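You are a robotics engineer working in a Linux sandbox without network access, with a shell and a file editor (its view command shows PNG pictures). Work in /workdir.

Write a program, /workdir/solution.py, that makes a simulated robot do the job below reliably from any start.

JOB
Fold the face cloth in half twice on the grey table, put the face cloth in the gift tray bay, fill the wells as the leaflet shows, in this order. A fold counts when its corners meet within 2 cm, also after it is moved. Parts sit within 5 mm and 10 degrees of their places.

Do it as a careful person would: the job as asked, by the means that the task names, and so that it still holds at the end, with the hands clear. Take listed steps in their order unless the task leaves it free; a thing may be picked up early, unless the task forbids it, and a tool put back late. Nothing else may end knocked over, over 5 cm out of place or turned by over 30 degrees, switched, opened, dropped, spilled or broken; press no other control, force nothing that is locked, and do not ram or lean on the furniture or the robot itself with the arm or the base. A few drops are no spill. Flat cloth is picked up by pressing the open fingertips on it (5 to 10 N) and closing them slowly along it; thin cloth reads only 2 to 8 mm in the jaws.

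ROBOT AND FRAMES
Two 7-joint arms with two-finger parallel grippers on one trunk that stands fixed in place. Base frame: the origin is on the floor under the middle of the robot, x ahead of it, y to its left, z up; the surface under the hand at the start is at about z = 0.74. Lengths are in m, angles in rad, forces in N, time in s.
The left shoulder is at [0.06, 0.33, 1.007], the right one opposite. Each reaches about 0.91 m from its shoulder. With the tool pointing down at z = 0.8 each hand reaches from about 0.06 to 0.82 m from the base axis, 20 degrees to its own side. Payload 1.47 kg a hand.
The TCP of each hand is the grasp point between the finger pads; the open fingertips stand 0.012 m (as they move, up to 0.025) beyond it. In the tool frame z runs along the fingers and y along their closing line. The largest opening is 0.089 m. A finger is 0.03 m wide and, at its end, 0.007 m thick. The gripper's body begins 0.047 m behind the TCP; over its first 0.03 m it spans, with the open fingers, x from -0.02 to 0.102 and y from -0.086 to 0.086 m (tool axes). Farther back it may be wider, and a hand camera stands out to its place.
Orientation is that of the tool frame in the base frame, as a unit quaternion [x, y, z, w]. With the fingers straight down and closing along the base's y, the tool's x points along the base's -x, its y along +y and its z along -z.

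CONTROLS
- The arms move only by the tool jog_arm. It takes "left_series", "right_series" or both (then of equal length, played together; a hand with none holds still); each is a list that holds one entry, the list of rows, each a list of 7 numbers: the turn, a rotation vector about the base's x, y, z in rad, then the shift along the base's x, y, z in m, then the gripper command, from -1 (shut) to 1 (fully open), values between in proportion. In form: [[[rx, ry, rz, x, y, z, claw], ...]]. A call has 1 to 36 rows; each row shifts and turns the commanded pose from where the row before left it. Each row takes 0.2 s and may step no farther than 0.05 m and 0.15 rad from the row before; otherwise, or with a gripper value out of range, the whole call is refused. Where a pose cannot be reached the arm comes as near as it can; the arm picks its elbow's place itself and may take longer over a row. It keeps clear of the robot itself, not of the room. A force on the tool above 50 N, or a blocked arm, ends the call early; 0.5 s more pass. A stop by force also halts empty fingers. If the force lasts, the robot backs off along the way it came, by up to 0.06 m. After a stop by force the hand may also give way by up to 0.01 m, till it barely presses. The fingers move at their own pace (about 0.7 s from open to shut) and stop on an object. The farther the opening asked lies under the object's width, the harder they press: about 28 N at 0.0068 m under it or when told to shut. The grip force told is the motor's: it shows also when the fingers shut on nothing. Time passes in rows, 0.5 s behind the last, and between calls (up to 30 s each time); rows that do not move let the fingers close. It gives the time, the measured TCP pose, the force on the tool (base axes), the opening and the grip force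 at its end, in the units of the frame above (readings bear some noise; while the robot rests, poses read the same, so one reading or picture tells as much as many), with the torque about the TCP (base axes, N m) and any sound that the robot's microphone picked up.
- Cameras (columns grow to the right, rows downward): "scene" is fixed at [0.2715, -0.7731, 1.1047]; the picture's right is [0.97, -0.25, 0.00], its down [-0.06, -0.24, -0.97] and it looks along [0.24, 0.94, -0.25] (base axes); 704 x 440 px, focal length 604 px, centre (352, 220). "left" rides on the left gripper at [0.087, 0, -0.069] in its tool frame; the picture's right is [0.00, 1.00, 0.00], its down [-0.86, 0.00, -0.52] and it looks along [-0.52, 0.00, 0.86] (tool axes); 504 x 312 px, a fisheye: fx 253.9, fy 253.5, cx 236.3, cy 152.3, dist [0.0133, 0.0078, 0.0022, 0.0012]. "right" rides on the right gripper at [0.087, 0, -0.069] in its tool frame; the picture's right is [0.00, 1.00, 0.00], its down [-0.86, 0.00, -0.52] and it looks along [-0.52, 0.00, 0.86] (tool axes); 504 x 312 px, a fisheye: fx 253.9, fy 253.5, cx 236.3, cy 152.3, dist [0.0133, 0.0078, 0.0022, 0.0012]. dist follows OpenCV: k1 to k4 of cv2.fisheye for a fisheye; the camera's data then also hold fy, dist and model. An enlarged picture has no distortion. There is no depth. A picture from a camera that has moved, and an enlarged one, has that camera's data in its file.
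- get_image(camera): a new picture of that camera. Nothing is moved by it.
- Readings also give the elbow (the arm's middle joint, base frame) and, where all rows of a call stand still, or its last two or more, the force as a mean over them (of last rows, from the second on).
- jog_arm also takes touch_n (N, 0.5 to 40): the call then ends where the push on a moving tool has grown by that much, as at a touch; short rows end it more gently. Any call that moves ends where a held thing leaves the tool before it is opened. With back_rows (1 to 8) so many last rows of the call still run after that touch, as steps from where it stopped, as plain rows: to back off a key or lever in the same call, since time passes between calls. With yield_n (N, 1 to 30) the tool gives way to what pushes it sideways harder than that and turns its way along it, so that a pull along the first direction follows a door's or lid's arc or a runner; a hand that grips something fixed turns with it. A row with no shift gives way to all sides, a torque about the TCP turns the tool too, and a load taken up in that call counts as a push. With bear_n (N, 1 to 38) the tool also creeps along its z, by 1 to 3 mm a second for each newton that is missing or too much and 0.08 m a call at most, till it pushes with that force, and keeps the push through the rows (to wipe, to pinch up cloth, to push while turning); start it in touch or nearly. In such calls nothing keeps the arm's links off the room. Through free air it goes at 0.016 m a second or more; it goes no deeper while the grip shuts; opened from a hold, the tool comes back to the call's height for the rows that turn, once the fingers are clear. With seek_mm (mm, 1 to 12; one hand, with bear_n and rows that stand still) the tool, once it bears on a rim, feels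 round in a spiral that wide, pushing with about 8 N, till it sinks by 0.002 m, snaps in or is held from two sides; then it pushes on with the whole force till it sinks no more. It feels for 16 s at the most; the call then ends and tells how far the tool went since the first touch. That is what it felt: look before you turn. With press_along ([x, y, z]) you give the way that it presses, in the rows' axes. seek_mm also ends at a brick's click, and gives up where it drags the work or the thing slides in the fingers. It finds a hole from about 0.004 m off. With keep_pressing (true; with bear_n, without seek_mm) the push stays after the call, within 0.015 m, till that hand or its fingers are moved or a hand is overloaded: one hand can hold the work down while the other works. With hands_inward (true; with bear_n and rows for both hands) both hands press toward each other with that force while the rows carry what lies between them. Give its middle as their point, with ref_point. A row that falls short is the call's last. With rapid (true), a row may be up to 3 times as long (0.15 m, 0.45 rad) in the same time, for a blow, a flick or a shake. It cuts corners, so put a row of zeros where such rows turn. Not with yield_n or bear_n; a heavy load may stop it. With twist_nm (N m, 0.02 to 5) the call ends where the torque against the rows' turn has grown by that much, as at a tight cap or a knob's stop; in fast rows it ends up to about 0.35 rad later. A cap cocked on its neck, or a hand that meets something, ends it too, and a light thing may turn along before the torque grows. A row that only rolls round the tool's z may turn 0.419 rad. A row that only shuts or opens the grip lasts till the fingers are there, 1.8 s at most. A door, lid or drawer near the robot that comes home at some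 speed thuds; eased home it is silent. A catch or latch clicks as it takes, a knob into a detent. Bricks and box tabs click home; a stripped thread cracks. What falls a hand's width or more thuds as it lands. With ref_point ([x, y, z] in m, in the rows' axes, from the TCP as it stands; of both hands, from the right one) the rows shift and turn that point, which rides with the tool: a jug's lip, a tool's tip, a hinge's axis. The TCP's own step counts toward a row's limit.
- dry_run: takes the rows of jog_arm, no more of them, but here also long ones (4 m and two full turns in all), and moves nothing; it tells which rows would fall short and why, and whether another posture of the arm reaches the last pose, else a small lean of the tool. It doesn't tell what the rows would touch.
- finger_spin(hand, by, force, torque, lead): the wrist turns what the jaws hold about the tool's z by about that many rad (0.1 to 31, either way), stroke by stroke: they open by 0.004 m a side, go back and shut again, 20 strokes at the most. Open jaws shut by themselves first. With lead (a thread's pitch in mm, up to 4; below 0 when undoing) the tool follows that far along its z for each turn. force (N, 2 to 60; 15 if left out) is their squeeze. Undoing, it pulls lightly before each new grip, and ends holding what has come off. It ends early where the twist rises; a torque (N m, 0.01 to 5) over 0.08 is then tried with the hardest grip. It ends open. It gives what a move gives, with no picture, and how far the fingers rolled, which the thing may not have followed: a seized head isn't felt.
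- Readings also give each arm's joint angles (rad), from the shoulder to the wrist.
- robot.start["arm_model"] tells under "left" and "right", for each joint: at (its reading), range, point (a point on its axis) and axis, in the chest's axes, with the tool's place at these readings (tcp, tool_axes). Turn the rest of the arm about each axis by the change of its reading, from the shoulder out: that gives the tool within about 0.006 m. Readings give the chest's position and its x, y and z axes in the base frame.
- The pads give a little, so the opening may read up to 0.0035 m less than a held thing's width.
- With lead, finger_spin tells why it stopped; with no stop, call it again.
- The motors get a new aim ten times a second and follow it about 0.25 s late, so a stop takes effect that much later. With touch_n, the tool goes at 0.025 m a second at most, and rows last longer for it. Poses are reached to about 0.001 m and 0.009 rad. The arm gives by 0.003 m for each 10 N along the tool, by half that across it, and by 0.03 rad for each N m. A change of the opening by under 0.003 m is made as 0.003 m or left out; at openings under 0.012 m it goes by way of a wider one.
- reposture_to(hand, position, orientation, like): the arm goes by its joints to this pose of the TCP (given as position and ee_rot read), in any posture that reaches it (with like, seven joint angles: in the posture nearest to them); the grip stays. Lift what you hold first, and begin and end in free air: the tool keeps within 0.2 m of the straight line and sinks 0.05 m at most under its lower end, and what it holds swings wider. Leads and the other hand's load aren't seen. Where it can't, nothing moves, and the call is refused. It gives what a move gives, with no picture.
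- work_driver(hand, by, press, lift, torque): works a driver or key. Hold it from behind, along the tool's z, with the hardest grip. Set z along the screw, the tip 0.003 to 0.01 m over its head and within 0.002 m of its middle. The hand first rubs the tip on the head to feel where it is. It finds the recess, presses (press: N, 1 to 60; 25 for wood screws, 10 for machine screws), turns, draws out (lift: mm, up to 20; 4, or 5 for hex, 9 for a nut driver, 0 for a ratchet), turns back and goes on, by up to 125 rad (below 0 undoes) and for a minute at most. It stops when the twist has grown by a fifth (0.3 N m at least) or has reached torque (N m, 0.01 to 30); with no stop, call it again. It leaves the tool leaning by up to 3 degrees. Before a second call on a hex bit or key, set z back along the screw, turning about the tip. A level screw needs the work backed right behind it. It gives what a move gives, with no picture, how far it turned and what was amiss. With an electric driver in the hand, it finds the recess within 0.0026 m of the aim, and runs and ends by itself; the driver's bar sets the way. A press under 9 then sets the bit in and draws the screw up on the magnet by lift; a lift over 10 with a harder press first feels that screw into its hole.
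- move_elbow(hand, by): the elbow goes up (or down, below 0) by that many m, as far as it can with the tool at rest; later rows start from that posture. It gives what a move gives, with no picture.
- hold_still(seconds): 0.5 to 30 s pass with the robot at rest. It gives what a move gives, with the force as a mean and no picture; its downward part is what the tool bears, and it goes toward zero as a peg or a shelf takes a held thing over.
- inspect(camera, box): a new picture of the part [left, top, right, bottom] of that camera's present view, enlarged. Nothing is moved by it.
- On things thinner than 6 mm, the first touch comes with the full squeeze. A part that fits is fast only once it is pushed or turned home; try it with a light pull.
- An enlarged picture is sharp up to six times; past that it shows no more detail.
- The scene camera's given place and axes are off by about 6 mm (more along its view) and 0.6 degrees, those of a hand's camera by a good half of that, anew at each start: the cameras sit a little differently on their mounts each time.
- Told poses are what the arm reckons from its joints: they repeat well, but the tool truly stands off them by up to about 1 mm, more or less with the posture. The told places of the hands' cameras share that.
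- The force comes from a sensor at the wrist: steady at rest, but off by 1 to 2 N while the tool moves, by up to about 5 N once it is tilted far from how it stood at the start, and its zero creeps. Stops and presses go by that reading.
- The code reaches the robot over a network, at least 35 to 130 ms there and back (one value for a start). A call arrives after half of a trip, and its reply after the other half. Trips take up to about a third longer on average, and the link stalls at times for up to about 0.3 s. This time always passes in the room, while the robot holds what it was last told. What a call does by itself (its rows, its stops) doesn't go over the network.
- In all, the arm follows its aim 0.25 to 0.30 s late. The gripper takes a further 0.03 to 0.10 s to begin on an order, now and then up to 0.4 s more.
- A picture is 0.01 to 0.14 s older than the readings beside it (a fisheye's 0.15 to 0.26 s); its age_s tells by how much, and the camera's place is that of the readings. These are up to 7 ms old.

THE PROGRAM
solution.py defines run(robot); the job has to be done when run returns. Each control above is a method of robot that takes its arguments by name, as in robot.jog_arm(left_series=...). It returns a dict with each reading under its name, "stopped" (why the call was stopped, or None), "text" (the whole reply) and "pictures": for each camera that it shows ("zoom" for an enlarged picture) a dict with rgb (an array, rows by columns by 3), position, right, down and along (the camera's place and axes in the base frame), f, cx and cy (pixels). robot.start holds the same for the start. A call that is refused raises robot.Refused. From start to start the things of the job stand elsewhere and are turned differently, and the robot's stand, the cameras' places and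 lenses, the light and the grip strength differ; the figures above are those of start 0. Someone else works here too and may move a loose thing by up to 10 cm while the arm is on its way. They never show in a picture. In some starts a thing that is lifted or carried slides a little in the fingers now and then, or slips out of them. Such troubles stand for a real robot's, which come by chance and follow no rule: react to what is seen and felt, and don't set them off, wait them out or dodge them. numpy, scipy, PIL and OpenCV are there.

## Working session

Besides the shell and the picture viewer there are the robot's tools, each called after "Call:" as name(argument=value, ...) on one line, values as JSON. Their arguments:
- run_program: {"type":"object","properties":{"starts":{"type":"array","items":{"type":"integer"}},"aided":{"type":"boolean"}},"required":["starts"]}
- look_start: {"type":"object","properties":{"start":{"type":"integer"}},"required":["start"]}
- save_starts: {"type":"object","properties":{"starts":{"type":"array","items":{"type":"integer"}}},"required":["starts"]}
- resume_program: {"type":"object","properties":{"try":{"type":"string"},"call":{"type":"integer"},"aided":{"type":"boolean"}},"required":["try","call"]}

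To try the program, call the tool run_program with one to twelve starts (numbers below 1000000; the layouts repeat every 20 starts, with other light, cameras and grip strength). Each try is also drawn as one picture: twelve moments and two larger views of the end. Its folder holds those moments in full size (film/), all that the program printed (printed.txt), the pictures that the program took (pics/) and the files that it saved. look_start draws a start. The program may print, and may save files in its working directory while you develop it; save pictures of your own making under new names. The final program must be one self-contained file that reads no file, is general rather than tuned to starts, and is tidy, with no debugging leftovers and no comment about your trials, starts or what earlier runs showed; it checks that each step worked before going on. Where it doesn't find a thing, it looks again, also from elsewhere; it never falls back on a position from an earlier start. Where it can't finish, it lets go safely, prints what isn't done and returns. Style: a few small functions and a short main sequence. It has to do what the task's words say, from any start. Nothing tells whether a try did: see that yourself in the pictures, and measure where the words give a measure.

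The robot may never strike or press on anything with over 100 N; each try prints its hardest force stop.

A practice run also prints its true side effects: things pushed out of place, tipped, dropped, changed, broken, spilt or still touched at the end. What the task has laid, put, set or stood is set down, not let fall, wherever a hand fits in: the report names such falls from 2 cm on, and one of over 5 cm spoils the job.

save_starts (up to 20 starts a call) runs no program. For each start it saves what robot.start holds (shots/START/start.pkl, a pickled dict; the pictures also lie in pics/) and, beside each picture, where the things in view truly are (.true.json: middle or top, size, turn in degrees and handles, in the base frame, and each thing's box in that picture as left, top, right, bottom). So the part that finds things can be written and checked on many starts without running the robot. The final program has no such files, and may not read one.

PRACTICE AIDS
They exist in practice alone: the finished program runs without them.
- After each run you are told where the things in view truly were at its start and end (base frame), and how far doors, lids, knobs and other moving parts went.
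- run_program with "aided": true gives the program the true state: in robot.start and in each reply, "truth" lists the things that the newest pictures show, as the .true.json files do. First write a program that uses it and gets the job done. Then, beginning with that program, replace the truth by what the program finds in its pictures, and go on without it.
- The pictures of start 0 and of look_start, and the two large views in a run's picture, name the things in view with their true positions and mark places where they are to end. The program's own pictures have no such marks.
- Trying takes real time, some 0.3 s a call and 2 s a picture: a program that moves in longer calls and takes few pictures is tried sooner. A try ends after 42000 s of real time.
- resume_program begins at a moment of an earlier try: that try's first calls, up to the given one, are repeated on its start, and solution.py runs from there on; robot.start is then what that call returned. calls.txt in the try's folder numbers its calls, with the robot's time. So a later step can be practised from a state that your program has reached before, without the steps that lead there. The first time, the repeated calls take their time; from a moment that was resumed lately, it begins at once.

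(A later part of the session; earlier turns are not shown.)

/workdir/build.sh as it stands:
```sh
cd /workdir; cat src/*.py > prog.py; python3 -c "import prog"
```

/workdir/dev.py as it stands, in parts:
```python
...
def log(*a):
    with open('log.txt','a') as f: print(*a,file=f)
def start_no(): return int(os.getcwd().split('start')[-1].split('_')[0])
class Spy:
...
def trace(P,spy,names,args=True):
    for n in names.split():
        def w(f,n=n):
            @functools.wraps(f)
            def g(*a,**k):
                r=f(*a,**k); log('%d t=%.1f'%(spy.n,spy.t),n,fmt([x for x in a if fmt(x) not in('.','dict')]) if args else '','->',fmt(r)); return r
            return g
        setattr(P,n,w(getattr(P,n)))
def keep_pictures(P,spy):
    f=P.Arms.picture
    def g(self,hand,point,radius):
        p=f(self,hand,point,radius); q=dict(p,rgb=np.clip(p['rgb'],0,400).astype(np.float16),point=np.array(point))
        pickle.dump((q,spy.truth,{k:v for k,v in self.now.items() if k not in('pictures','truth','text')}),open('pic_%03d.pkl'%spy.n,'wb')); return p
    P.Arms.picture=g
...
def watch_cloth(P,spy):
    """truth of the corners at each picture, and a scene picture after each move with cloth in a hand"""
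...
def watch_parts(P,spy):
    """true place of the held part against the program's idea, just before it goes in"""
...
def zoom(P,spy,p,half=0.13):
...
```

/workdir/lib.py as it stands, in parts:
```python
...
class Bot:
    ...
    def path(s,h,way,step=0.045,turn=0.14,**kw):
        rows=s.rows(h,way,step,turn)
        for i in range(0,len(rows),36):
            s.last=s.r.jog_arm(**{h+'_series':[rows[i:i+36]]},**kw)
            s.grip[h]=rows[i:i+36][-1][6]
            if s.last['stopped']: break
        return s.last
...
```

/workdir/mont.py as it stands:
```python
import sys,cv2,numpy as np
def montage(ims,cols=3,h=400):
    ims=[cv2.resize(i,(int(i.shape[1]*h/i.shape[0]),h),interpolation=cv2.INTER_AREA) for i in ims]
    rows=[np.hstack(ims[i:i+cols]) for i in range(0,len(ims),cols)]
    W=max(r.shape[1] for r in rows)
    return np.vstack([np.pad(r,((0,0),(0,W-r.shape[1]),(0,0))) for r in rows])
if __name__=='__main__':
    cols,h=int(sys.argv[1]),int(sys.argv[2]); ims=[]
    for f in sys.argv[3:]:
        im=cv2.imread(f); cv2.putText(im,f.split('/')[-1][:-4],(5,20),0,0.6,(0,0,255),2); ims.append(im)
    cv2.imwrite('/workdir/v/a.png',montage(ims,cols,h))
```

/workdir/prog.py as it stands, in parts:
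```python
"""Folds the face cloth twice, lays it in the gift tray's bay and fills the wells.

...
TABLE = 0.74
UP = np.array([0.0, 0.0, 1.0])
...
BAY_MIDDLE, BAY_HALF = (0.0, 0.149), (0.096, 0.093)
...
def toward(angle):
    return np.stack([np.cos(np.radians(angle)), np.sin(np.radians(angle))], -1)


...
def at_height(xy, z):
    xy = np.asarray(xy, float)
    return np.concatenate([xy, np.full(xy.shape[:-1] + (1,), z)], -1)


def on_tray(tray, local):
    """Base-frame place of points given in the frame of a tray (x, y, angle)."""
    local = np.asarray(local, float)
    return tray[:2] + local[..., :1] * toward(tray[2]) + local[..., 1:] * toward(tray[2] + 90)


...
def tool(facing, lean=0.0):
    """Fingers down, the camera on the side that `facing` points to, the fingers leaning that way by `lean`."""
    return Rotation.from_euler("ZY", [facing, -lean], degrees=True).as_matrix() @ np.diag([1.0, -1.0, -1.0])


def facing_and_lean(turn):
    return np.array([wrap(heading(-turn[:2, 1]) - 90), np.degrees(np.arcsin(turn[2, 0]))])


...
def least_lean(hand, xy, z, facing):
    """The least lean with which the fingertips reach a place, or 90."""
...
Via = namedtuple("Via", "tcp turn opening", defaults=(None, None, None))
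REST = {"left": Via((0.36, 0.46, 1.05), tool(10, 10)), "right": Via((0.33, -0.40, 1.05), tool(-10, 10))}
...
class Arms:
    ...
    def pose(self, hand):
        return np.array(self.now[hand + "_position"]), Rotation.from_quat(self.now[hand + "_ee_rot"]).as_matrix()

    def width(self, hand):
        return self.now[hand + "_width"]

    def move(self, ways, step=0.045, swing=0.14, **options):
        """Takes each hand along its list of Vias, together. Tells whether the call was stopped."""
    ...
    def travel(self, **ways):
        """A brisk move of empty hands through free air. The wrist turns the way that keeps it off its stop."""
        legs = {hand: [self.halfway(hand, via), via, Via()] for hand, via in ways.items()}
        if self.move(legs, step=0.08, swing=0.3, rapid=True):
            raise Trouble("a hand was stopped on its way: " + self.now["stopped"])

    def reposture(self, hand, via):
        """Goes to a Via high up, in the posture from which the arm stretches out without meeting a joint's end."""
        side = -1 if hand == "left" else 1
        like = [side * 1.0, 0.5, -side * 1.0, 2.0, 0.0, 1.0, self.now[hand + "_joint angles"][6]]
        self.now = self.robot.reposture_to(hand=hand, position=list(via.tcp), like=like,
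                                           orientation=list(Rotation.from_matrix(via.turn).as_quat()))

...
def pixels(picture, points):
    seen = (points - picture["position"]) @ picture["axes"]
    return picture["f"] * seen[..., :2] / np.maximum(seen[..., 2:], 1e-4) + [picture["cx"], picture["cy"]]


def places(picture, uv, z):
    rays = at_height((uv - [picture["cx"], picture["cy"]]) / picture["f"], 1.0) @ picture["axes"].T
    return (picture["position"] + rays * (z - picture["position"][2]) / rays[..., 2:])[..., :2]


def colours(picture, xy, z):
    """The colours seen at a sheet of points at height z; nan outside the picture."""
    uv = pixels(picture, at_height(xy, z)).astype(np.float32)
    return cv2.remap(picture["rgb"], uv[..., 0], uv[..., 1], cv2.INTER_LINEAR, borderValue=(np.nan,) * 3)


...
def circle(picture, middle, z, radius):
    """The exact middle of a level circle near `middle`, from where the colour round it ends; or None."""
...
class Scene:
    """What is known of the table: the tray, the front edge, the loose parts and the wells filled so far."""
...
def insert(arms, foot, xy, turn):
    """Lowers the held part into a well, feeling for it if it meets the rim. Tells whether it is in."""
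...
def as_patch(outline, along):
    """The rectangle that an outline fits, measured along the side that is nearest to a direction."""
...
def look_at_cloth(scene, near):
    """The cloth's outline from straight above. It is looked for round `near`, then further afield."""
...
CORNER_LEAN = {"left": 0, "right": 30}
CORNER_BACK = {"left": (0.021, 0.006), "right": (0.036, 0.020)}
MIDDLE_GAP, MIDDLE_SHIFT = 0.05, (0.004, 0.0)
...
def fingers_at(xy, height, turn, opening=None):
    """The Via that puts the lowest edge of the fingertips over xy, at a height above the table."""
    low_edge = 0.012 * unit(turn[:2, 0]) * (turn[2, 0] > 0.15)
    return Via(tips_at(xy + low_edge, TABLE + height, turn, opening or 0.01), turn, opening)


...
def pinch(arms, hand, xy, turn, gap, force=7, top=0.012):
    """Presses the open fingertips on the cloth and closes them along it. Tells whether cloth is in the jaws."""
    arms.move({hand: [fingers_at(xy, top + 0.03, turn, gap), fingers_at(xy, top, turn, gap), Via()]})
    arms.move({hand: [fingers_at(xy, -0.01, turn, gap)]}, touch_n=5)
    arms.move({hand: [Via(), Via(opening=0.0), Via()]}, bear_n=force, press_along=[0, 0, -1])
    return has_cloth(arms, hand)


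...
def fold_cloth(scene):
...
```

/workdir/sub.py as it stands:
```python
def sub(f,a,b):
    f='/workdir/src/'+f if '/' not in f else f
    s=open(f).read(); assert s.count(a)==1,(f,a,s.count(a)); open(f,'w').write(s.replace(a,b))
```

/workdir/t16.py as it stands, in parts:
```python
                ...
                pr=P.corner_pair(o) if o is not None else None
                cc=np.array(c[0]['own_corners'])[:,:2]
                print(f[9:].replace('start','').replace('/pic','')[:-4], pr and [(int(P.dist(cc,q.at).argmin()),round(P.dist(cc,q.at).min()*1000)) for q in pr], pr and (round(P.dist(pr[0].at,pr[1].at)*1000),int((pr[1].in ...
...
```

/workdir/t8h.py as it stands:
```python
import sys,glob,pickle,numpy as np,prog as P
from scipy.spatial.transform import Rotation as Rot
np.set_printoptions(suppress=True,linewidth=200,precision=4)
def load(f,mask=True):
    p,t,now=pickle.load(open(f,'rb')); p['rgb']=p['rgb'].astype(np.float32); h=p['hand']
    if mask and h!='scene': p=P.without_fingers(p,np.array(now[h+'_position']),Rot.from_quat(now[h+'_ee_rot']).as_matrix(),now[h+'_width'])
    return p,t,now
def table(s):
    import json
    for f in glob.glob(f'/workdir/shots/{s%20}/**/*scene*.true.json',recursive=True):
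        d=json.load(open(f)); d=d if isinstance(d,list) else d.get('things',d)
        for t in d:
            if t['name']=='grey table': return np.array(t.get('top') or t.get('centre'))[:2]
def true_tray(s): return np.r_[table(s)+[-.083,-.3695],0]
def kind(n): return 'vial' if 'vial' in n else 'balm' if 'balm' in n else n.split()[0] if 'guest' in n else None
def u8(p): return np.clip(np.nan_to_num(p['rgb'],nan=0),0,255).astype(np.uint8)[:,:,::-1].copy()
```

```bash
cd /workdir; for s in 3 5 1 8 11 19 7 10 12 16 9; do echo "== $s"; grep -v "can_take\|take_corners\|as_patch\|!!" runs/017_start$s/log.txt | tail -$([ $s = 9 ] && echo 40 || echo 14) | cut -c1-140 | sed 's/^ *//; s/open //; s/SPREAD/S/'; done
```

```text
== 3
variant (('T', 0.04, 0.034, 0.071, 0.036, 50), 'P')
81 t=133.6 first_fold  -> True
pic 85 left -225,255,4 -236,-24,3 -240,-13,9 -239,258,9 0.52 top 21
mv 91 t151.3 l w7.3 tip[-269   11    7] | -220,243,4 -232,-6,3 -237,0,12 -232,245,9 0.49 top 21 
mv 93 t154.1 l w6.0 tip[-260  190   34] | at -224,212: 4,32,4 5,-37,31 -3,-26,41 -8,33,9 S 71/74 0.28 top 59 
pic 97 left at -222,228: 2,16,4 8,-45,39 -3,14,17 -9,17,9 S 64/70 0.28 top 51
mv 103 t169.6 l w14.0 tip[-272  195   16] | at -244,215: 3,8,6 18,-17,49 -10,0,13 -11,9,8 S 38/56 0.20 top 53 
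mv 105 t174.9 l w13.5 tip[ -70 -206  136] | at -40,-196: 18,-12,81 19,-19,184 -16,11,128 -20,20,120 S 55/103 0.15 top 184 
mv 107 t177.2 l w13.5 tip[ -35 -173   27] | at -10,-168: 10,-29,6 18,-14,81 -12,16,24 -15,27,19 S 61/81 0.18 top 80 
mv 109 t178.5 l w13.5 tip[ -34 -173   27] | at -10,-168: 10,-29,6 16,-15,84 -11,16,23 -15,26,18 S 60/83 0.18 top 83 STOP
pic 113 left at -20,-182: 15,-23,7 13,-27,62 -1,26,21 -29,22,18 S 64/78 0.24 top 62
bay off [17.  9.]
== 5
variant (('T', 0.04, 0.034, 0.071, 0.036, 50), 'F')
49 t=79.2 first_fold  -> True
pic 53 left -223,263,3 -215,-14,3 -207,1,3 -226,271,13 0.51 top 20
mv 59 t93.9 l w9.9 tip[-239   18    8] | -216,251,3 -212,4,3 -204,5,11 -217,258,14 0.49 top 21 
mv 61 t96.7 l w10.5 tip[-242  203   34] | at -214,224: -2,28,3 0,-41,27 7,-24,44 -3,35,14 S 76/77 0.27 top 71 
pic 65 left at -213,251: -3,1,3 -2,-8,25 9,-1,19 -3,8,16 S 16/23 0.28 top 39
mv 71 t113.8 l w18.4 tip[-249  207   13] | at -237,221: -4,-1,1 -2,-7,10 9,-1,8 -3,8,6 S 15/15 0.19 top 47 
mv 73 t119.3 l w18.0 tip[ -92 -228  138] | at -82,-218: -9,-4,114 1,-3,132 8,2,118 -1,7,114 S 18/20 0.14 top 171 
mv 75 t121.7 l w17.7 tip[ -55 -192   27] | at -45,-182: -10,-5,7 1,-3,22 8,2,8 1,8,7 S 19/19 0.18 top 61 
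pic 79 left at -28,-161: -17,-17,7 10,4,17 9,5,7 0,8,7 S 34/35 0.22 top 51
bay off [29. 27.]
== 1
variant (('T', 0.04, 0.024, 0.061, 0.036, 50), 'P')
49 t=85.8 first_fold  -> True
pic 53 left -227,264,3 -208,-13,3 -197,3,3 -233,269,8 0.51 top 21
mv 59 t103.3 l w6.3 tip[-231    9    6] | -218,248,3 -207,-27,3 -200,7,29 -223,253,8 0.50 top 29 
mv 61 t106.1 l w4.5 tip[-246  208   33] | -217,246,3 -170,60,4 -214,226,47 -222,252,8 0.36 top 47 
pic 65 left -217,246,3 -170,60,4 -211,241,23 -221,252,11 0.36 top 32
mv 71 t122.5 l w15.6 tip[-229  185   14] | -242,216,2 -151,77,4 -236,208,3 -233,222,3 0.27 top 47 
mv 73 t128.2 l w15.6 tip[ -61 -216  141] | -77,-186,123 44,-293,100 -68,-194,128 -70,-179,126 0.13 top 174 
mv 75 t130.2 l w15.3 tip[ -24 -183   30] | -42,-152,11 6,-310,61 -31,-160,17 -36,-144,15 0.22 top 63 
mv 77 t131.7 l w15.3 tip[ -24 -182   25] | -43,-152,7 6,-308,62 -31,-159,12 -38,-143,9 0.21 top 62 STOP
pic 81 left -69,-164,7 29,-299,38 -46,-140,18 -67,-151,7 0.30 top 53
bay off [19. -5.]
== 8
variant (('T', 0.04, 0.024, 0.061, 0.036, 50), 'F')
57 t=92.1 first_fold  -> True
pic 61 left -229,258,3 -211,-19,3 -193,-2,3 -229,266,10 0.52 top 21
mv 67 t105.8 l w8.4 tip[-227    2    7] | -221,242,3 -207,-15,3 -194,-2,26 -220,250,10 0.50 top 26 
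mv 69 t108.5 l w5.5 tip[-245  206   33] | at -220,224: -1,19,3 -8,-38,36 7,-10,49 0,28,9 S 66/71 0.26 top 59 
pic 73 left at -219,244: -2,-1,3 -11,-6,25 12,-1,17 0,8,12 S 23/24 0.27 top 47
mv 79 t124.4 l w16.0 tip[-250  193   19] | at -238,224: 0,7,3 -14,-19,14 10,-3,17 3,17,11 S 39/39 0.21 top 50 
mv 81 t130.4 l w14.8 tip[ -91 -227  140] | -14,-155,8 -93,-215,135 -67,-203,126 -96,-191,89 0.18 top 172 
mv 83 t132.5 l w14.8 tip[ -56 -194   29] | at -46,-170: 33,15,8 -11,-13,24 11,1,24 -31,-4,10 S 66/66 0.22 top 61 
pic 87 left at -36,-158: 23,3,9 5,8,20 12,7,12 -42,-16,11 S 67/67 0.24 top 65
bay off [12. 18.]
== 11
variant (('S', 0.04, 0.034, 0.079, 0.028, 0), 'P')
57 t=95.3 first_fold  -> True
pic 61 left -223,255,3 -205,-20,3 -195,-8,4 -226,261,8 0.51 top 20
mv 67 t109.7 l w8.0 tip[-228   10    7] | -215,244,3 -209,-3,3 -194,1,3 -218,249,9 0.48 top 25 
mv 69 t112.4 l w8.0 tip[-238  182   25] | at -214,208: -1,35,3 -5,-40,21 10,-34,19 -3,41,9 S 81/81 0.26 top 53 
pic 73 left at -214,242: -1,2,3 -6,-13,27 8,3,19 -2,7,9 S 21/28 0.27 top 47
mv 79 t128.1 l w17.2 tip[-251  193   12] | at -236,214: -1,2,2 -6,-11,9 8,2,17 0,8,7 S 19/20 0.18 top 50 
mv 81 t133.4 l w16.8 tip[ -72 -206  136] | at -62,-192: -7,-4,105 -2,-6,131 12,7,116 -1,4,104 S 21/28 0.14 top 174 
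mv 83 t135.5 l w16.8 tip[ -34 -172   26] | at -20,-155: -10,-4,6 -5,-8,21 11,5,10 3,8,7 S 22/23 0.17 top 64 
mv 85 t137.0 l w16.8 tip[ -33 -172   20] | at -18,-154: -8,-3,6 -6,-9,16 10,4,16 5,9,7 S 21/22 0.17 top 60 STOP
pic 89 left at -8,-144: -11,-5,7 5,-8,27 7,4,21 0,9,13 S 20/25 0.26 top 48
bay off [19. 17.]
== 19
variant (('S', 0.04, 0.034, 0.079, 0.028, 0), 'F')
65 t=110.7 first_fold  -> True
pic 69 left -224,256,3 -233,-19,3 -222,-10,3 -224,257,15 0.50 top 20
mv 75 t126.3 l w8.1 tip[-255   15    7] | -217,243,3 -235,-1,2 -223,1,5 -217,244,15 0.47 top 24 
mv 77 t129.0 l w7.5 tip[-249  186   26] | at -220,206: 4,37,3 -11,-40,24 3,-33,23 4,37,15 S 78/81 0.27 top 48 
pic 81 left at -218,229: 2,14,3 -11,-47,42 5,18,22 2,15,15 S 66/73 0.27 top 44
mv 87 t146.9 l w14.0 tip[-262  203   18] | at -232,224: 10,25,3 -14,-54,50 -6,0,18 12,28,16 S 86/95 0.22 top 52 
mv 89 t152.3 l w13.5 tip[ -93 -229  136] | 10,-143,19 -76,-262,167 -76,-211,116 12,-135,31 0.23 top 170 
mv 91 t154.4 l w13.5 tip[ -55 -192   26] | 10,-146,18 -38,-225,58 -39,-170,18 10,-139,30 0.25 top 61 
pic 95 left at -17,-174: 21,20,7 -9,-41,67 -32,-4,17 21,27,20 S 74/90 0.26 top 67
bay off [18. 13.]
== 7
variant (('X', 0.05, 0.027, 0.052, 0.028, 60), 'P')
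49 t=80.2 first_fold  -> True
pic 53 left -227,256,4 -227,-20,3 -218,-11,4 -224,257,16 0.51 top 21
mv 59 t94.7 l w10.1 tip[-246    5    8] | -223,251,4 -244,-16,10 -242,-15,3 -220,252,17 0.46 top 26 
mv 61 t97.3 l w10.1 tip[-250  196   40] | at -232,220: 14,34,4 -17,-32,59 -15,-38,54 16,34,17 S 78/92 0.24 top 61 
pic 65 left at -209,249: -9,5,3 11,-18,15 4,9,44 -7,5,17 S 30/43 0.25 top 53
mv 71 t114.8 l w20.7 tip[-249  211   17] | at -235,231: -8,3,2 11,-13,11 3,3,13 -6,6,7 S 25/26 0.18 top 59 
mv 73 t120.8 l w19.6 tip[ -71 -207  137] | 27,-180,32 -46,-201,126 -58,-182,126 -70,-177,109 0.17 top 178 
mv 75 t122.9 l w19.2 tip[ -34 -172   27] | at -11,-160: 28,-22,44 2,-7,16 -9,13,16 -22,16,12 S 62/70 0.18 top 69 
mv 77 t124.2 l w19.2 tip[ -32 -172   25] | at -11,-159: 27,-23,44 4,-6,16 -8,12,17 -22,16,11 S 62/70 0.19 top 68 STOP
pic 81 left 10,-211,8 -17,-158,7 -34,-130,16 -38,-140,9 0.25 top 47
bay off [15.  6.]
== 10
variant (('X', 0.05, 0.027, 0.052, 0.028, 60), 'F')
65 t=115.0 first_fold  -> True
pic 69 left -225,253,4 -215,-24,3 -205,-13,3 -229,255,12 0.51 top 22
mv 75 t129.7 l w9.9 tip[-238   -1    8] | -222,245,4 -237,-27,2 -220,-16,3 -226,246,12 0.45 top 28 
mv 77 t132.6 l w9.5 tip[-253  195   39] | at -235,213: 12,35,4 -17,-36,58 -3,-37,47 7,37,13 S 76/93 0.23 top 64 
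pic 81 left at -218,253: -6,-4,4 12,-12,41 3,17,37 -10,-2,12 S 30/41 0.24 top 50
mv 87 t150.2 l w23.9 tip[-254  212   17] | at -242,225: -5,-7,2 11,-9,6 4,18,7 -10,-3,4 S 27/27 0.17 top 57 
mv 89 t155.7 l w23.2 tip[ -93 -228  137] | at -82,-216: -5,-8,115 12,-8,125 2,18,115 -9,-3,122 S 27/29 0.13 top 174 
mv 91 t157.9 l w23.2 tip[ -54 -193   26] | at -44,-183: -8,-9,6 12,-7,15 3,19,7 -9,-2,12 S 30/30 0.17 top 67 
pic 95 left at -31,-162: -24,-35,7 18,1,18 7,30,16 0,3,7 S 72/72 0.23 top 52
bay off [13. 10.]
== 12
variant (('X', 0.05, 0.02, 0.045, 0.028, 70), 'P')
57 t=94.5 first_fold  -> True
pic 61 left -214,253,3 -206,-24,3 -193,-9,3 -214,261,9 0.52 top 22
mv 67 t109.4 l w10.7 tip[-223   -5    7] | -214,250,3 -217,-24,6 -204,-10,3 -214,258,9 0.48 top 25 
mv 69 t113.6 l w9.2 tip[-241  207   39] | at -224,226: 11,26,3 -14,-28,56 -7,-35,41 12,35,9 S 72/82 0.25 top 60 
pic 73 left at -212,255: -1,-2,3 4,-17,34 -3,14,28 0,6,9 S 31/34 0.26 top 49
mv 79 t130.7 l w20.8 tip[-251  208   16] | at -233,226: -2,-5,2 6,-15,11 -5,15,11 0,4,7 S 31/31 0.17 top 59 
mv 81 t136.1 l w20.0 tip[ -70 -207  136] | at -52,-194: -1,-11,106 6,-13,130 -2,18,124 -1,4,106 S 32/34 0.12 top 177 
mv 83 t138.1 l w19.5 tip[ -32 -173   27] | at -12,-158: -1,-9,6 4,-15,20 -4,16,14 1,8,8 S 32/32 0.16 top 69 
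mv 85 t139.4 l w19.5 tip[ -31 -173   25] | at -10,-158: -1,-9,6 3,-15,20 -5,16,17 1,8,9 S 32/32 0.16 top 69 STOP
pic 89 left at -10,-147: 4,-6,8 3,-17,22 -7,14,22 2,9,14 S 32/32 0.25 top 52
bay off [21. 14.]
== 16
variant (('X', 0.05, 0.02, 0.045, 0.028, 70), 'F')
57 t=94.9 first_fold  -> True
pic 61 left -229,257,3 -212,-18,3 -210,-10,9 -231,258,17 0.51 top 20
mv 67 t109.9 l w10.1 tip[-239   -7    7] | -228,256,3 -225,-20,2 -222,-11,3 -231,257,17 0.47 top 25 
mv 69 t114.2 l w9.5 tip[-260  208   40] | at -239,227: 11,33,4 -11,-37,48 -8,-30,43 8,34,18 S 73/85 0.24 top 56 
pic 73 left at -232,242: 4,18,3 -9,-54,54 6,16,50 1,19,17 S 73/89 0.25 top 64
mv 79 t130.2 l w14.0 tip[-266  211   17] | at -247,236: 1,22,4 9,-43,51 -10,-1,18 -1,23,15 S 66/80 0.19 top 61 
mv 81 t135.6 l w13.2 tip[ -92 -229  137] | 19,-203,34 -67,-251,169 -81,-207,129 13,-186,38 0.19 top 181 
mv 83 t137.6 l w13.2 tip[ -54 -195   26] | at -12,-196: 27,-11,35 -17,-20,58 -34,25,26 22,5,39 S 70/71 0.20 top 70 
pic 87 left 10,-217,20 -20,-216,50 -59,-159,14 6,-200,25 0.22 top 66
bay off [ 21. -12.]
== 9
pic 7 right -133,96,3 -205,33,3 -173,-118,3 -47,83,4 0.36 top 57
pic 9 right -133,96,3 -205,33,3 -173,-118,3 -47,83,4 0.36 top 57
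pic 11 right -133,96,3 -205,33,3 -173,-118,3 -47,83,4 0.36 top 57
pic 13 right -133,96,3 -205,33,3 -173,-118,3 -47,83,4 0.36 top 57
pic 15 right -133,96,3 -205,33,3 -173,-118,3 -47,83,4 0.36 top 57
pic 18 left -133,96,3 -205,33,3 -173,-118,3 -47,83,4 0.36 top 57
pic 20 left -133,96,3 -205,33,3 -173,-118,3 -47,83,4 0.36 top 57
pic 23 right -133,96,3 -205,33,3 -173,-118,3 -47,83,4 0.36 top 57
mv 27 t37.8 r w24.8 tip[-290 -131   25] | -133,96,3 -205,33,3 -173,-118,3 -47,83,4 0.36 top 57 
mv 29 t39.9 r w24.8 tip[-292 -147   30] | -133,96,3 -205,33,3 -173,-118,3 -47,83,4 0.36 top 57 
mv 31 t41.2 r w24.8 tip[-292 -146   25] | -133,96,3 -205,33,3 -173,-118,3 -47,83,4 0.36 top 57 STOP
pic 34 right -133,96,3 -205,33,3 -173,-118,3 -47,83,4 0.36 top 57
mv 38 t49.5 r w18.1 tip[-222 -110   24] | -133,96,3 -205,33,3 -173,-118,3 -47,83,4 0.36 top 57 
mv 40 t52.8 r w18.1 tip[-292 -206   31] | -133,96,3 -205,33,3 -173,-118,3 -47,83,4 0.36 top 57 
mv 42 t54.1 r w18.1 tip[-292 -206   24] | -133,96,3 -205,33,3 -173,-118,3 -47,83,4 0.36 top 57 STOP
pic 46 left -133,96,3 -205,33,3 -173,-118,3 -47,83,4 0.36 top 57
mv 51 t67.6 l w10.7 tip[-167   75   20] | -137,96,13 -211,34,3 -173,-118,3 -33,79,5 0.37 top 53 
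mv 53 t69.5 l w9.6 tip[-312  156   23] | -292,182,6 -340,99,3 -238,-28,3 -186,214,5 0.39 top 52 
pic 56 left -279,185,9 -332,101,3 -240,-33,3 -175,215,6 0.43 top 53
pic 59 right -279,185,9 -332,101,3 -240,-33,3 -175,215,6 0.43 top 53
mv 63 t84.4 r w4.1 tip[-229  -10    9] | -279,184,9 -332,101,3 -246,-21,3 -175,215,6 0.43 top 52 
pic 64 left -279,184,9 -332,101,3 -246,-21,3 -175,215,6 0.43 top 52
mv 68 t89.0 l w5.9 tip[-186  198    4] | -278,184,9 -332,101,3 -246,-21,3 -187,203,12 0.43 top 52 
mv 70 t91.5 l w5.6 tip[-200  192  288] r w4.1 tip[-191   -7  297] | -217,248,52 -201,-19,40 -204,-21,291 -202,197,296 0.17 top 302 
mv 72 t94.0 l w5.6 tip[-200  227  287] | -217,260,48 -201,-8,39 -205,-20,290 -202,231,295 0.13 top 302 STOP
mv 74 t97.4 l w5.6 tip[-415  221   85] r w4.1 tip[-406   -8   93] | -226,262,5 -209,-13,3 -419,-22,86 -417,225,93 0.73 top 97 
mv 76 t99.1 l w5.6 tip[-329  212   95] r w4.1 tip[-330   -7   98] | -226,262,5 -209,-13,3 -344,-21,91 -333,218,101 0.56 top 106 
pic 77 left -226,262,5 -209,-13,3 -344,-21,91 -333,218,101 0.56 top 106
pic 78 right -226,262,5 -209,-13,3 -344,-21,91 -333,218,101 0.56 top 106
mv 80 t101.3 l w5.6 tip[-246  249   12] r w4.1 tip[-237   17   22] | -224,263,5 -209,-14,3 -249,2,15 -249,253,19 0.47 top 27 
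80 t=101.3 first_fold  -> True
pic 84 left -225,263,4 -210,-14,3 -196,3,3 -224,274,15 0.52 top 23
mv 90 t114.3 l w7.8 tip[-229   17    8] | -215,247,4 -216,-6,3 -196,5,12 -214,257,15 0.48 top 24 
mv 92 t116.9 l w6.3 tip[-242  204   33] | at -216,222: 1,25,4 -9,-45,27 8,-17,45 2,35,15 S 80/81 0.27 top 63 
pic 96 left at -213,247: -2,0,3 -5,-20,46 7,8,21 -1,11,14 S 31/47 0.27 top 48
mv 102 t132.1 l w14.4 tip[-252  201   17] | at -220,238: 12,18,3 -21,-39,40 -8,-7,14 15,30,13 S 77/82 0.24 top 57 
mv 104 t137.3 l w13.7 tip[ -92 -227  137] | 18,-163,33 -81,-229,159 -75,-206,108 18,-163,44 0.21 top 176 
mv 106 t139.5 l w13.7 tip[ -54 -194   26] | at -14,-178: 31,12,34 -30,-18,48 -31,-2,15 28,10,45 S 67/69 0.23 top 65 
pic 110 left at -18,-178: 27,3,9 -9,9,48 -48,-16,18 28,2,22 S 78/78 0.24 top 61
bay off [18. -4.]
```

```bash
cd /workdir && cat > t17.py <<'EOF'
"""t17.py cols half files: top view round the true cloth, with true corners"""
import sys,glob,cv2
from t8h import *
ims=[]; cols=int(sys.argv[1]); half=float(sys.argv[2])
for f in sys.argv[3:]:
    p,t,now=load(f); c=[x for x in t if x['name']=='face cloth'][0]
    m=np.array(c['centre'][:2]); S=300; k=S/2/half
    xy=m+np.stack(np.meshgrid(np.linspace(half,-half,S),np.linspace(half,-half,S),indexing='ij'),-1)
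    im=np.nan_to_num(P.colours(p,xy,.755)); im=np.clip(im*200/np.percentile(im[...,0],90),0,255).astype(np.uint8)[:,:,::-1].copy()
    for i,q in enumerate(c['own_corners']):
        q=P.places(p,P.pixels(p,np.array(q)),.755); px=(int(S/2-(q[1]-m[1])*k),int(S/2-(q[0]-m[0])*k))
        cv2.circle(im,px,2,(255,0,0),-1); cv2.putText(im,str(i),px,0,.4,(255,0,0),1)
    cv2.putText(im,f[9:].replace('start','').replace('/pic','')[:-4],(5,15),0,.5,(255,0,255),1); ims.append(im)
from mont import montage
cv2.imwrite('v/a.png',montage(ims,cols,300))
EOF
python3 t17.py 6 0.11 runs/017_start3/pic_097.pkl runs/017_start5/pic_065.pkl runs/017_start1/pic_065.pkl runs/017_start8/pic_073.pkl runs/017_start11/pic_073.pkl runs/017_start19/pic_081.pkl runs/017_start7/pic_065.pkl runs/017_start10/pic_081.pkl runs/017_start12/pic_073.pkl runs/017_start16/pic_073.pkl runs/017_start9/pic_096.pkl runs/017_start5/pic_079.pkl; cp v/a.png v/b.png; python3 mont.py 4 300 runs/017_start5/sc_0{59,61,65,71}.jpg runs/017_start19/sc_0{75,77,81,87}.jpg runs/017_start12/sc_0{67,69,73,79}.jpg; ls runs/017_start5/*.jpg
```

```text
runs/017_start5/sc_054.jpg
runs/017_start5/sc_059.jpg
runs/017_start5/sc_061.jpg
runs/017_start5/sc_066.jpg
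runs/017_start5/sc_071.jpg
runs/017_start5/sc_073.jpg
runs/017_start5/sc_075.jpg
runs/017_start5/sc_080.jpg[ WARN:0@0.010] global loadsave.cpp:275 findDecoder imread_('runs/017_start5/sc_065.jpg'): can't open/read file: check file path/integrity
[ WARN:0@0.015] global loadsave.cpp:275 findDecoder imread_('runs/017_start19/sc_081.jpg'): can't open/read file: check file path/integrity
[ WARN:0@0.019] global loadsave.cpp:275 findDecoder imread_('runs/017_start12/sc_073.jpg'): can't open/read file: check file path/integrity
Traceback (most recent call last):
  File "/workdir/mont.py", line 11, in <module>
    cv2.imwrite('/workdir/v/a.png',montage(ims,cols,h))
                                   ~~~~~~~^^^^^^^^^^^^
  File "/workdir/mont.py", line 3, in montage
    ims=[cv2.resize(i,(int(i.shape[1]*h/i.shape[0]),h),interpolation=cv2.INTER_AREA) for i in ims]
                           ^^^^^^^
AttributeError: 'NoneType' object has no attribute 'shape'
```

View /workdir/v/b.png

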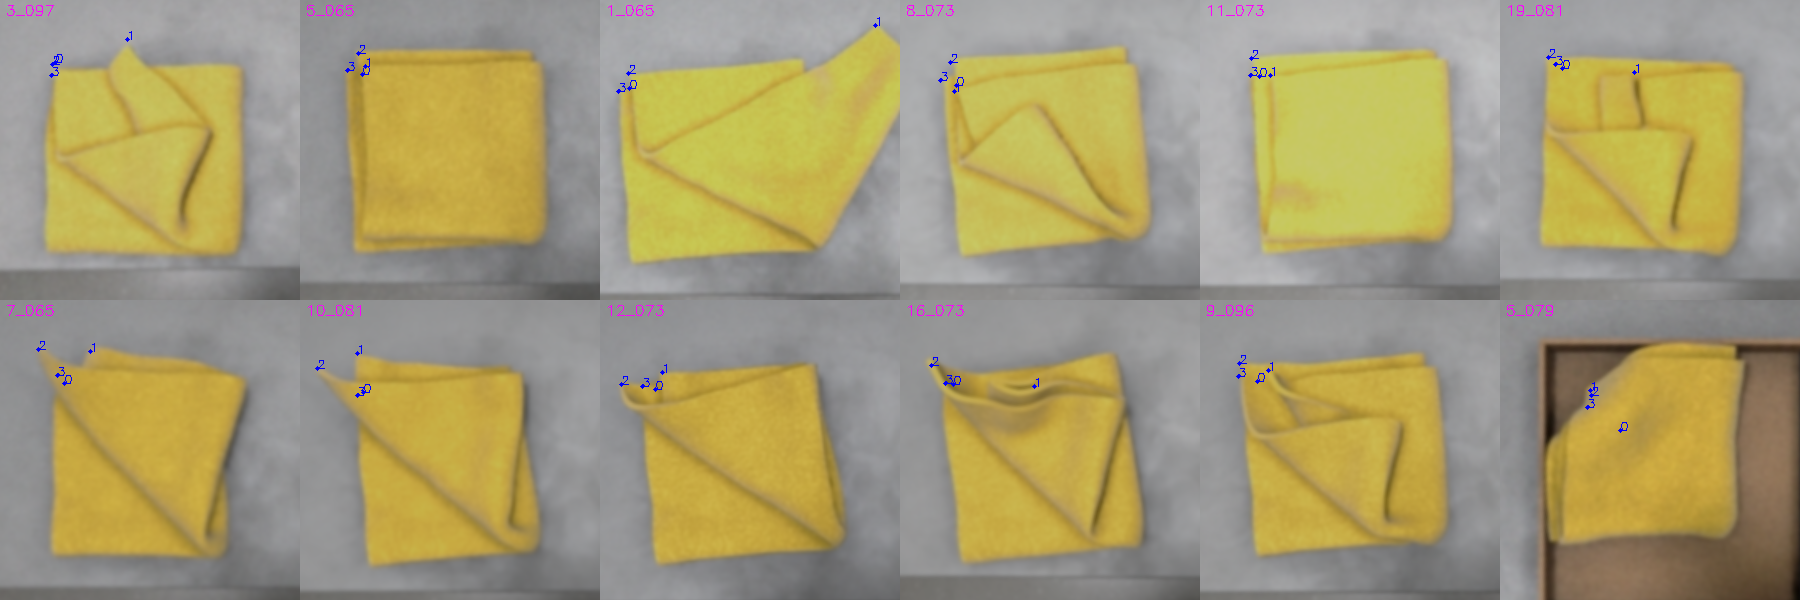

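```bash
cd /workdir && for s in 11 19 7 10; do echo "== $s"; grep -A6 "first_fold" runs/016_start$s/log.txt | grep -v "as_patch\|first_fold" | cut -c1-140 | sed 's/^ *//; s/open //; s/SPREAD/S/'; done; ls runs/016_start{11,19,7,10}/sc_*.jpg | tr '\n' ' ' | sed 's/runs.016_start//g'; ls runs/017_start{19,12}/sc_*.jpg | tr '\n' ' ' | sed 's/runs.017_start//g'
```

```text
== 11
pic 61 left -229,256,3 -202,-20,3 -207,-16,10 -226,256,8 0.50 top 21
mv 67 t110.4 l w8.4 tip[-263   -2    6] | -224,240,3 -209,-30,3 -209,-28,9 -221,240,8 0.47 top 24 
mv 69 t113.2 l w8.0 tip[-282  172   24] | -224,240,3 -226,147,27 -221,154,32 -220,240,8 0.26 top 54 
pic 72 left -221,243,3 -225,154,40 -223,244,22 -217,243,8 0.26 top 50
== 19
pic 69 left -228,263,3 -212,-14,3 -213,-8,10 -225,259,15 0.50 top 21
mv 75 t124.7 l w9.1 tip[-273    6    6] | -226,245,3 -223,-26,3 -215,-22,11 -224,242,15 0.47 top 23 
mv 77 t127.3 l w8.8 tip[-284  195   24] | at -224,208: -2,38,4 -6,-42,27 6,-31,35 0,34,15 S 80/83 0.24 top 52 
pic 80 left at -224,233: -1,18,3 -6,-57,46 7,24,22 2,15,14 S 82/86 0.26 top 49
== 7
pic 53 left -219,254,3 -225,-21,3 -227,-19,10 -218,250,14 0.50 top 20
mv 59 t90.4 l w8.4 tip[-251    0    6] | -210,235,4 -224,-20,3 -226,-14,22 -209,232,14 0.48 top 32 
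mv 61 t93.3 l w8.4 tip[-252  179   24] | at -218,197: 9,37,4 -10,-40,24 -7,-30,39 10,34,14 S 79/81 0.26 top 53 
pic 64 left at -213,232: 5,2,3 -4,-10,23 -6,8,23 6,-2,15 S 18/25 0.27 top 40
== 10
pic 69 left -225,263,4 -211,-13,3 -211,-11,10 -238,251,8 0.50 top 30
mv 75 t124.8 l w8.0 tip[-241    9    6] | -215,245,4 -211,-9,3 -213,-3,30 -228,234,8 0.48 top 37 
mv 77 t127.6 l w8.0 tip[-252  188   25] | at -222,206: 7,39,4 -1,-36,24 0,-29,47 -6,28,8 S 75/80 0.26 top 68 
pic 80 left at -222,234: 7,21,4 -2,-54,32 0,22,38 -7,9,8 S 76/80 0.26 top 52
10/sc_070.jpg 10/sc_075.jpg 10/sc_077.jpg 10/sc_081.jpg 10/sc_086.jpg 10/sc_088.jpg 10/sc_090.jpg 10/sc_092.jpg 10/sc_097.jpg 11/sc_062.jpg 11/sc_067.jpg 11/sc_069.jpg 11/sc_073.jpg 11/sc_078.jpg 11/sc_080.jpg 11/sc_082.jpg 11/sc_086.jpg 19/sc_070.jpg 19/sc_075.jpg 19/sc_077.jpg 19/sc_081.jpg 19/sc_086.jpg 19/sc_088.jpg 19/sc_090.jpg 19/sc_092.jpg 19/sc_097.jpg 7/sc_054.jpg 7/sc_059.jpg 7/sc_061.jpg 7/sc_065.jpg 7/sc_070.jpg 7/sc_072.jpg 7/sc_074.jpg 7/sc_078.jpg 12/sc_062.jpg 12/sc_067.jpg 12/sc_069.jpg 12/sc_074.jpg 12/sc_079.jpg 12/sc_081.jpg 12/sc_083.jpg 12/sc_085.jpg 12/sc_090.jpg 19/sc_070.jpg 19/sc_075.jpg 19/sc_077.jpg 19/sc_082.jpg 19/sc_087.jpg 19/sc_089.jpg 19/sc_091.jpg 19/sc_096.jpg 
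```

```bash
cd /workdir && python3 t17.py 4 0.11 runs/016_start11/pic_072.pkl runs/016_start19/pic_080.pkl runs/016_start7/pic_064.pkl runs/016_start10/pic_080.pkl; cp v/a.png v/b.png; python3 mont.py 4 260 runs/016_start11/sc_0{67,69}.jpg runs/016_start19/sc_0{75,77}.jpg runs/017_start5/sc_0{59,61}.jpg runs/017_start19/sc_0{75,77}.jpg runs/017_start12/sc_0{67,69}.jpg runs/017_start5/sc_0{71,73}.jpg; python3 -c "
import cv2,numpy as np
a=cv2.imread('v/a.png');b=cv2.imread('v/b.png');w=max(a.shape[1],b.shape[1])
cv2.imwrite('v/a.png',np.vstack([np.pad(i,((0,0),(0,w-i.shape[1]),(0,0))) for i in(b,a)]))"
```

```text
(no output)
```

View /workdir/v/a.png

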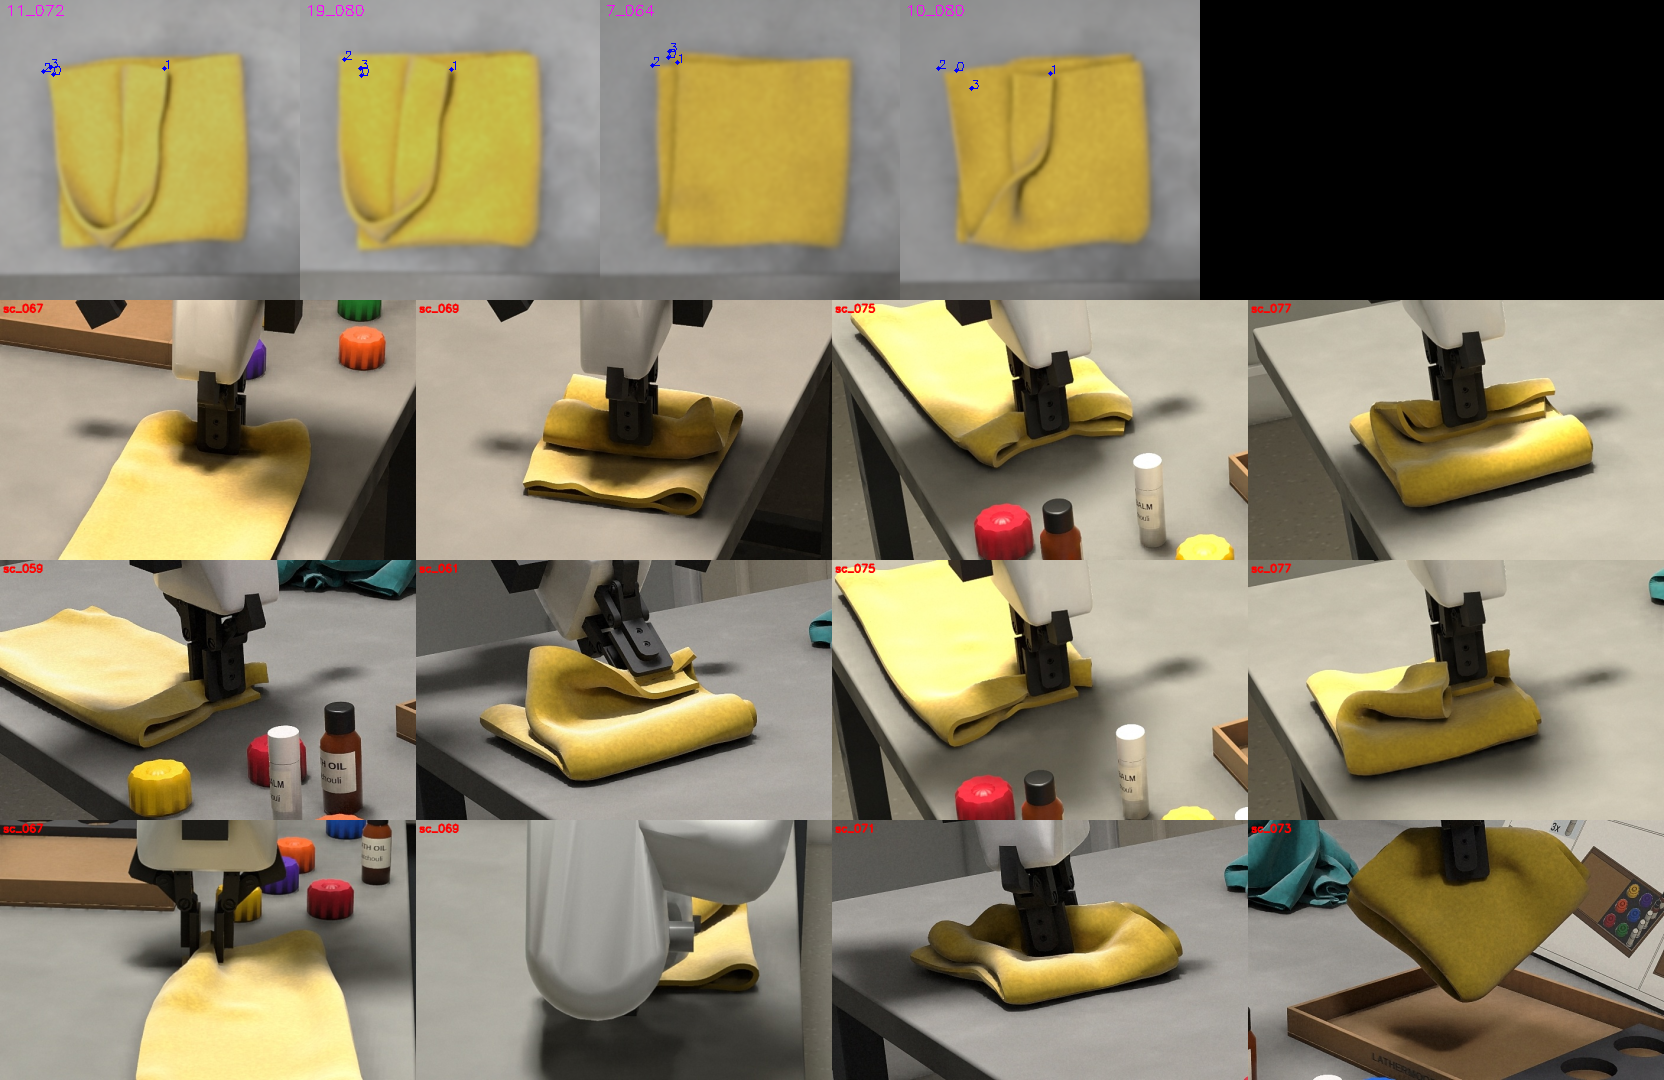

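```bash
cd /workdir
python3 - <<'EOF'
from sub import sub
sub('f_cloth.py','CORNER_BACK = {"left": (0.021, 0.006), "right": (0.036, 0.020)}','CORNER_BACK = {"left": (0.020, 0.007), "right": (0.043, 0.020)}')
sub('a_head.py','np.degrees(np.arcsin(turn[2, 0]))','np.degrees(np.arctan2(turn[2, 0], -turn[2, 2]))')
EOF
sh build.sh
cat > solution.py <<'EOF'
import sys; sys.path.insert(0,'/workdir')
import prog as P, dev
from dev import *
from prog import *
def roll(turn,axis,a): return Rotation.from_rotvec(np.radians(a)*at_height(axis,0)).as_matrix()@turn
def fold2(scene,strip,kind,gap,inset,back,z,angle,lat):
    arms,ahead,side=scene.arms,toward(strip.along),toward(strip.along-90)
    turn=tool(strip.along-90); off=side*lat
    a=strip.middle-ahead*(strip.length/2-inset)+off; c=strip.middle+ahead*(strip.length/2-back)+off
    arms.travel(left=fingers_at(a,0.1,turn,gap))
    if not P.pinch(arms,'left',a,roll(turn,side,angle),gap): return False
    way=[fingers_at(a+(c-a)*(0.5*s+0.25*(1-np.cos(np.pi*s))),0.008+0.08*np.sin(np.pi*s)+(z-0.008)*s,roll(turn,side,angle*max(0,1-2*s))) for s in np.linspace(0,1,11)[1:]]
    arms.move({'left':way},step=0.035)
    tcp,t=arms.pose('left')
    way=[Via(tcp+at_height(s*0.03*ahead,0),None,o) for s,o in((0.3,None),(0.6,0.027),(0.9,0.045),(0.9,0.06))]
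    e=way[-1].tcp+at_height((0.06 if kind=='S' else 0.0)*ahead,0)
    arms.move({'left':way+[Via(),Via(e),Via(e+0.06*UP)]},step=0.02)
def spread(arms,xy,d,turn,top,force=3):
    arms.move({'left':[fingers_at(xy,top,turn),Via()]})
    arms.move({'left':[fingers_at(xy,-0.005,turn)]},touch_n=force)
    tcp=arms.pose('left')[0]; w=arms.width('left')
    arms.move({'left':[Via()]+[Via(tcp+at_height((o-w)/2*d,0),None,o) for o in list(np.arange(0.086,w+0.006,-0.01)[::-1])+[0.086]]},bear_n=force,press_along=[0,0,-1])
    arms.move({'left':[Via(arms.pose('left')[0]+0.06*UP)]})
def iron(scene,sq):
    arms=scene.arms; u,v=toward(sq.along),toward(sq.along-90); turn=tool(sq.along-90)
    xy=sq.middle+u*(sq.length/2-0.108)+v*0.015
    arms.travel(left=fingers_at(xy,0.1,turn,0.014))
    spread(arms,xy,u,turn,0.04)
def wide(scene,square):
    arms=scene.arms; u,v=toward(square.along),toward(square.along-90); gap=0.086
    corner=square.middle+u*square.length/2+v*square.width/2
    d=square.along-45; start=corner-toward(d)*(0.034+gap/2)
    rot=scene.tray[2]+90-square.along; e=d+rot
    end=on_tray(scene.tray,np.add(BAY_MIDDLE,(0.031,0.033)))
    lean=least_lean('left',end-0.06*toward(e)+0.012*toward(e-90),TABLE+0.12,e-90)
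    turn,there=tool(d-90,lean),tool(e-90,lean)
    arms.reposture('left',fingers_at(start,0.22,turn,gap))
    if not P.pinch(arms,'left',start,turn,gap,8,0.03): return False
    way=[fingers_at(start-s*toward(d),h,turn) for s,h in((0,0.04),(0.02,0.1),(0.03,0.15))]
    way+=[fingers_at(end+[-0.03,0.16],0.15,there),fingers_at(end-0.05*toward(e),0.14,there)]
    arms.move({'left':way},step=0.03)
    arms.move({'left':[fingers_at(end-s*toward(e),h,there) for s,h in((0.05,0.11),(0.03,0.07),(0.005,0.04))]},step=0.025)
    spread(arms,end,-toward(e),there,0.03,4)
#   kind gap inset back z roll lateral
A=('R',.042,.028,.065,.028,0,0); B=('S',.042,.028,.065,.028,0,0); C=('R',.036,.021,.058,.028,10,0); D=('S',.036,.021,.058,.028,10,0); E=('S',.046,.030,.067,.026,0,.012); F=('S',.046,.030,.067,.032,0,-.01)
V={3:A,5:A,1:B,8:B,11:C,19:C,7:D,10:D,12:E,16:E,6:F,9:F}
def run(robot):
    spy=Spy(robot); s=start_no(); keep_pictures(P,spy); watch_cloth(P,spy); watch_parts(P,spy)
    trace(P,spy,'can_take take_corners first_fold shake_out as_patch',args=False)
    v=V[s%20]; log('variant',v)
    P.REST['right']=Via((0.47,-0.45,1.12),tool(-10,10))
    def finish(scene,near):
        arms=scene.arms; spy.on=True
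        def look(near):
            o=look_at_cloth(scene,near); p=P.as_patch(o,90); zoom(P,spy,at_height(p.middle,.76)); return p
        strip=look(near)
        fold2(scene,strip,*v)
        square=look(strip.middle)
        iron(scene,square)
        square=look(square.middle)
        wide(scene,square)
        p=look(on_tray(scene.tray,BAY_MIDDLE)); log('bay off',np.round((p.middle-on_tray(scene.tray,BAY_MIDDLE))*1000))
    P.finish=finish
    arms=P.Arms(spy); scene=P.Scene(arms)
    P.fold_cloth(scene)
EOF
python3 -c "import solution"
```

```text
(no output)
```

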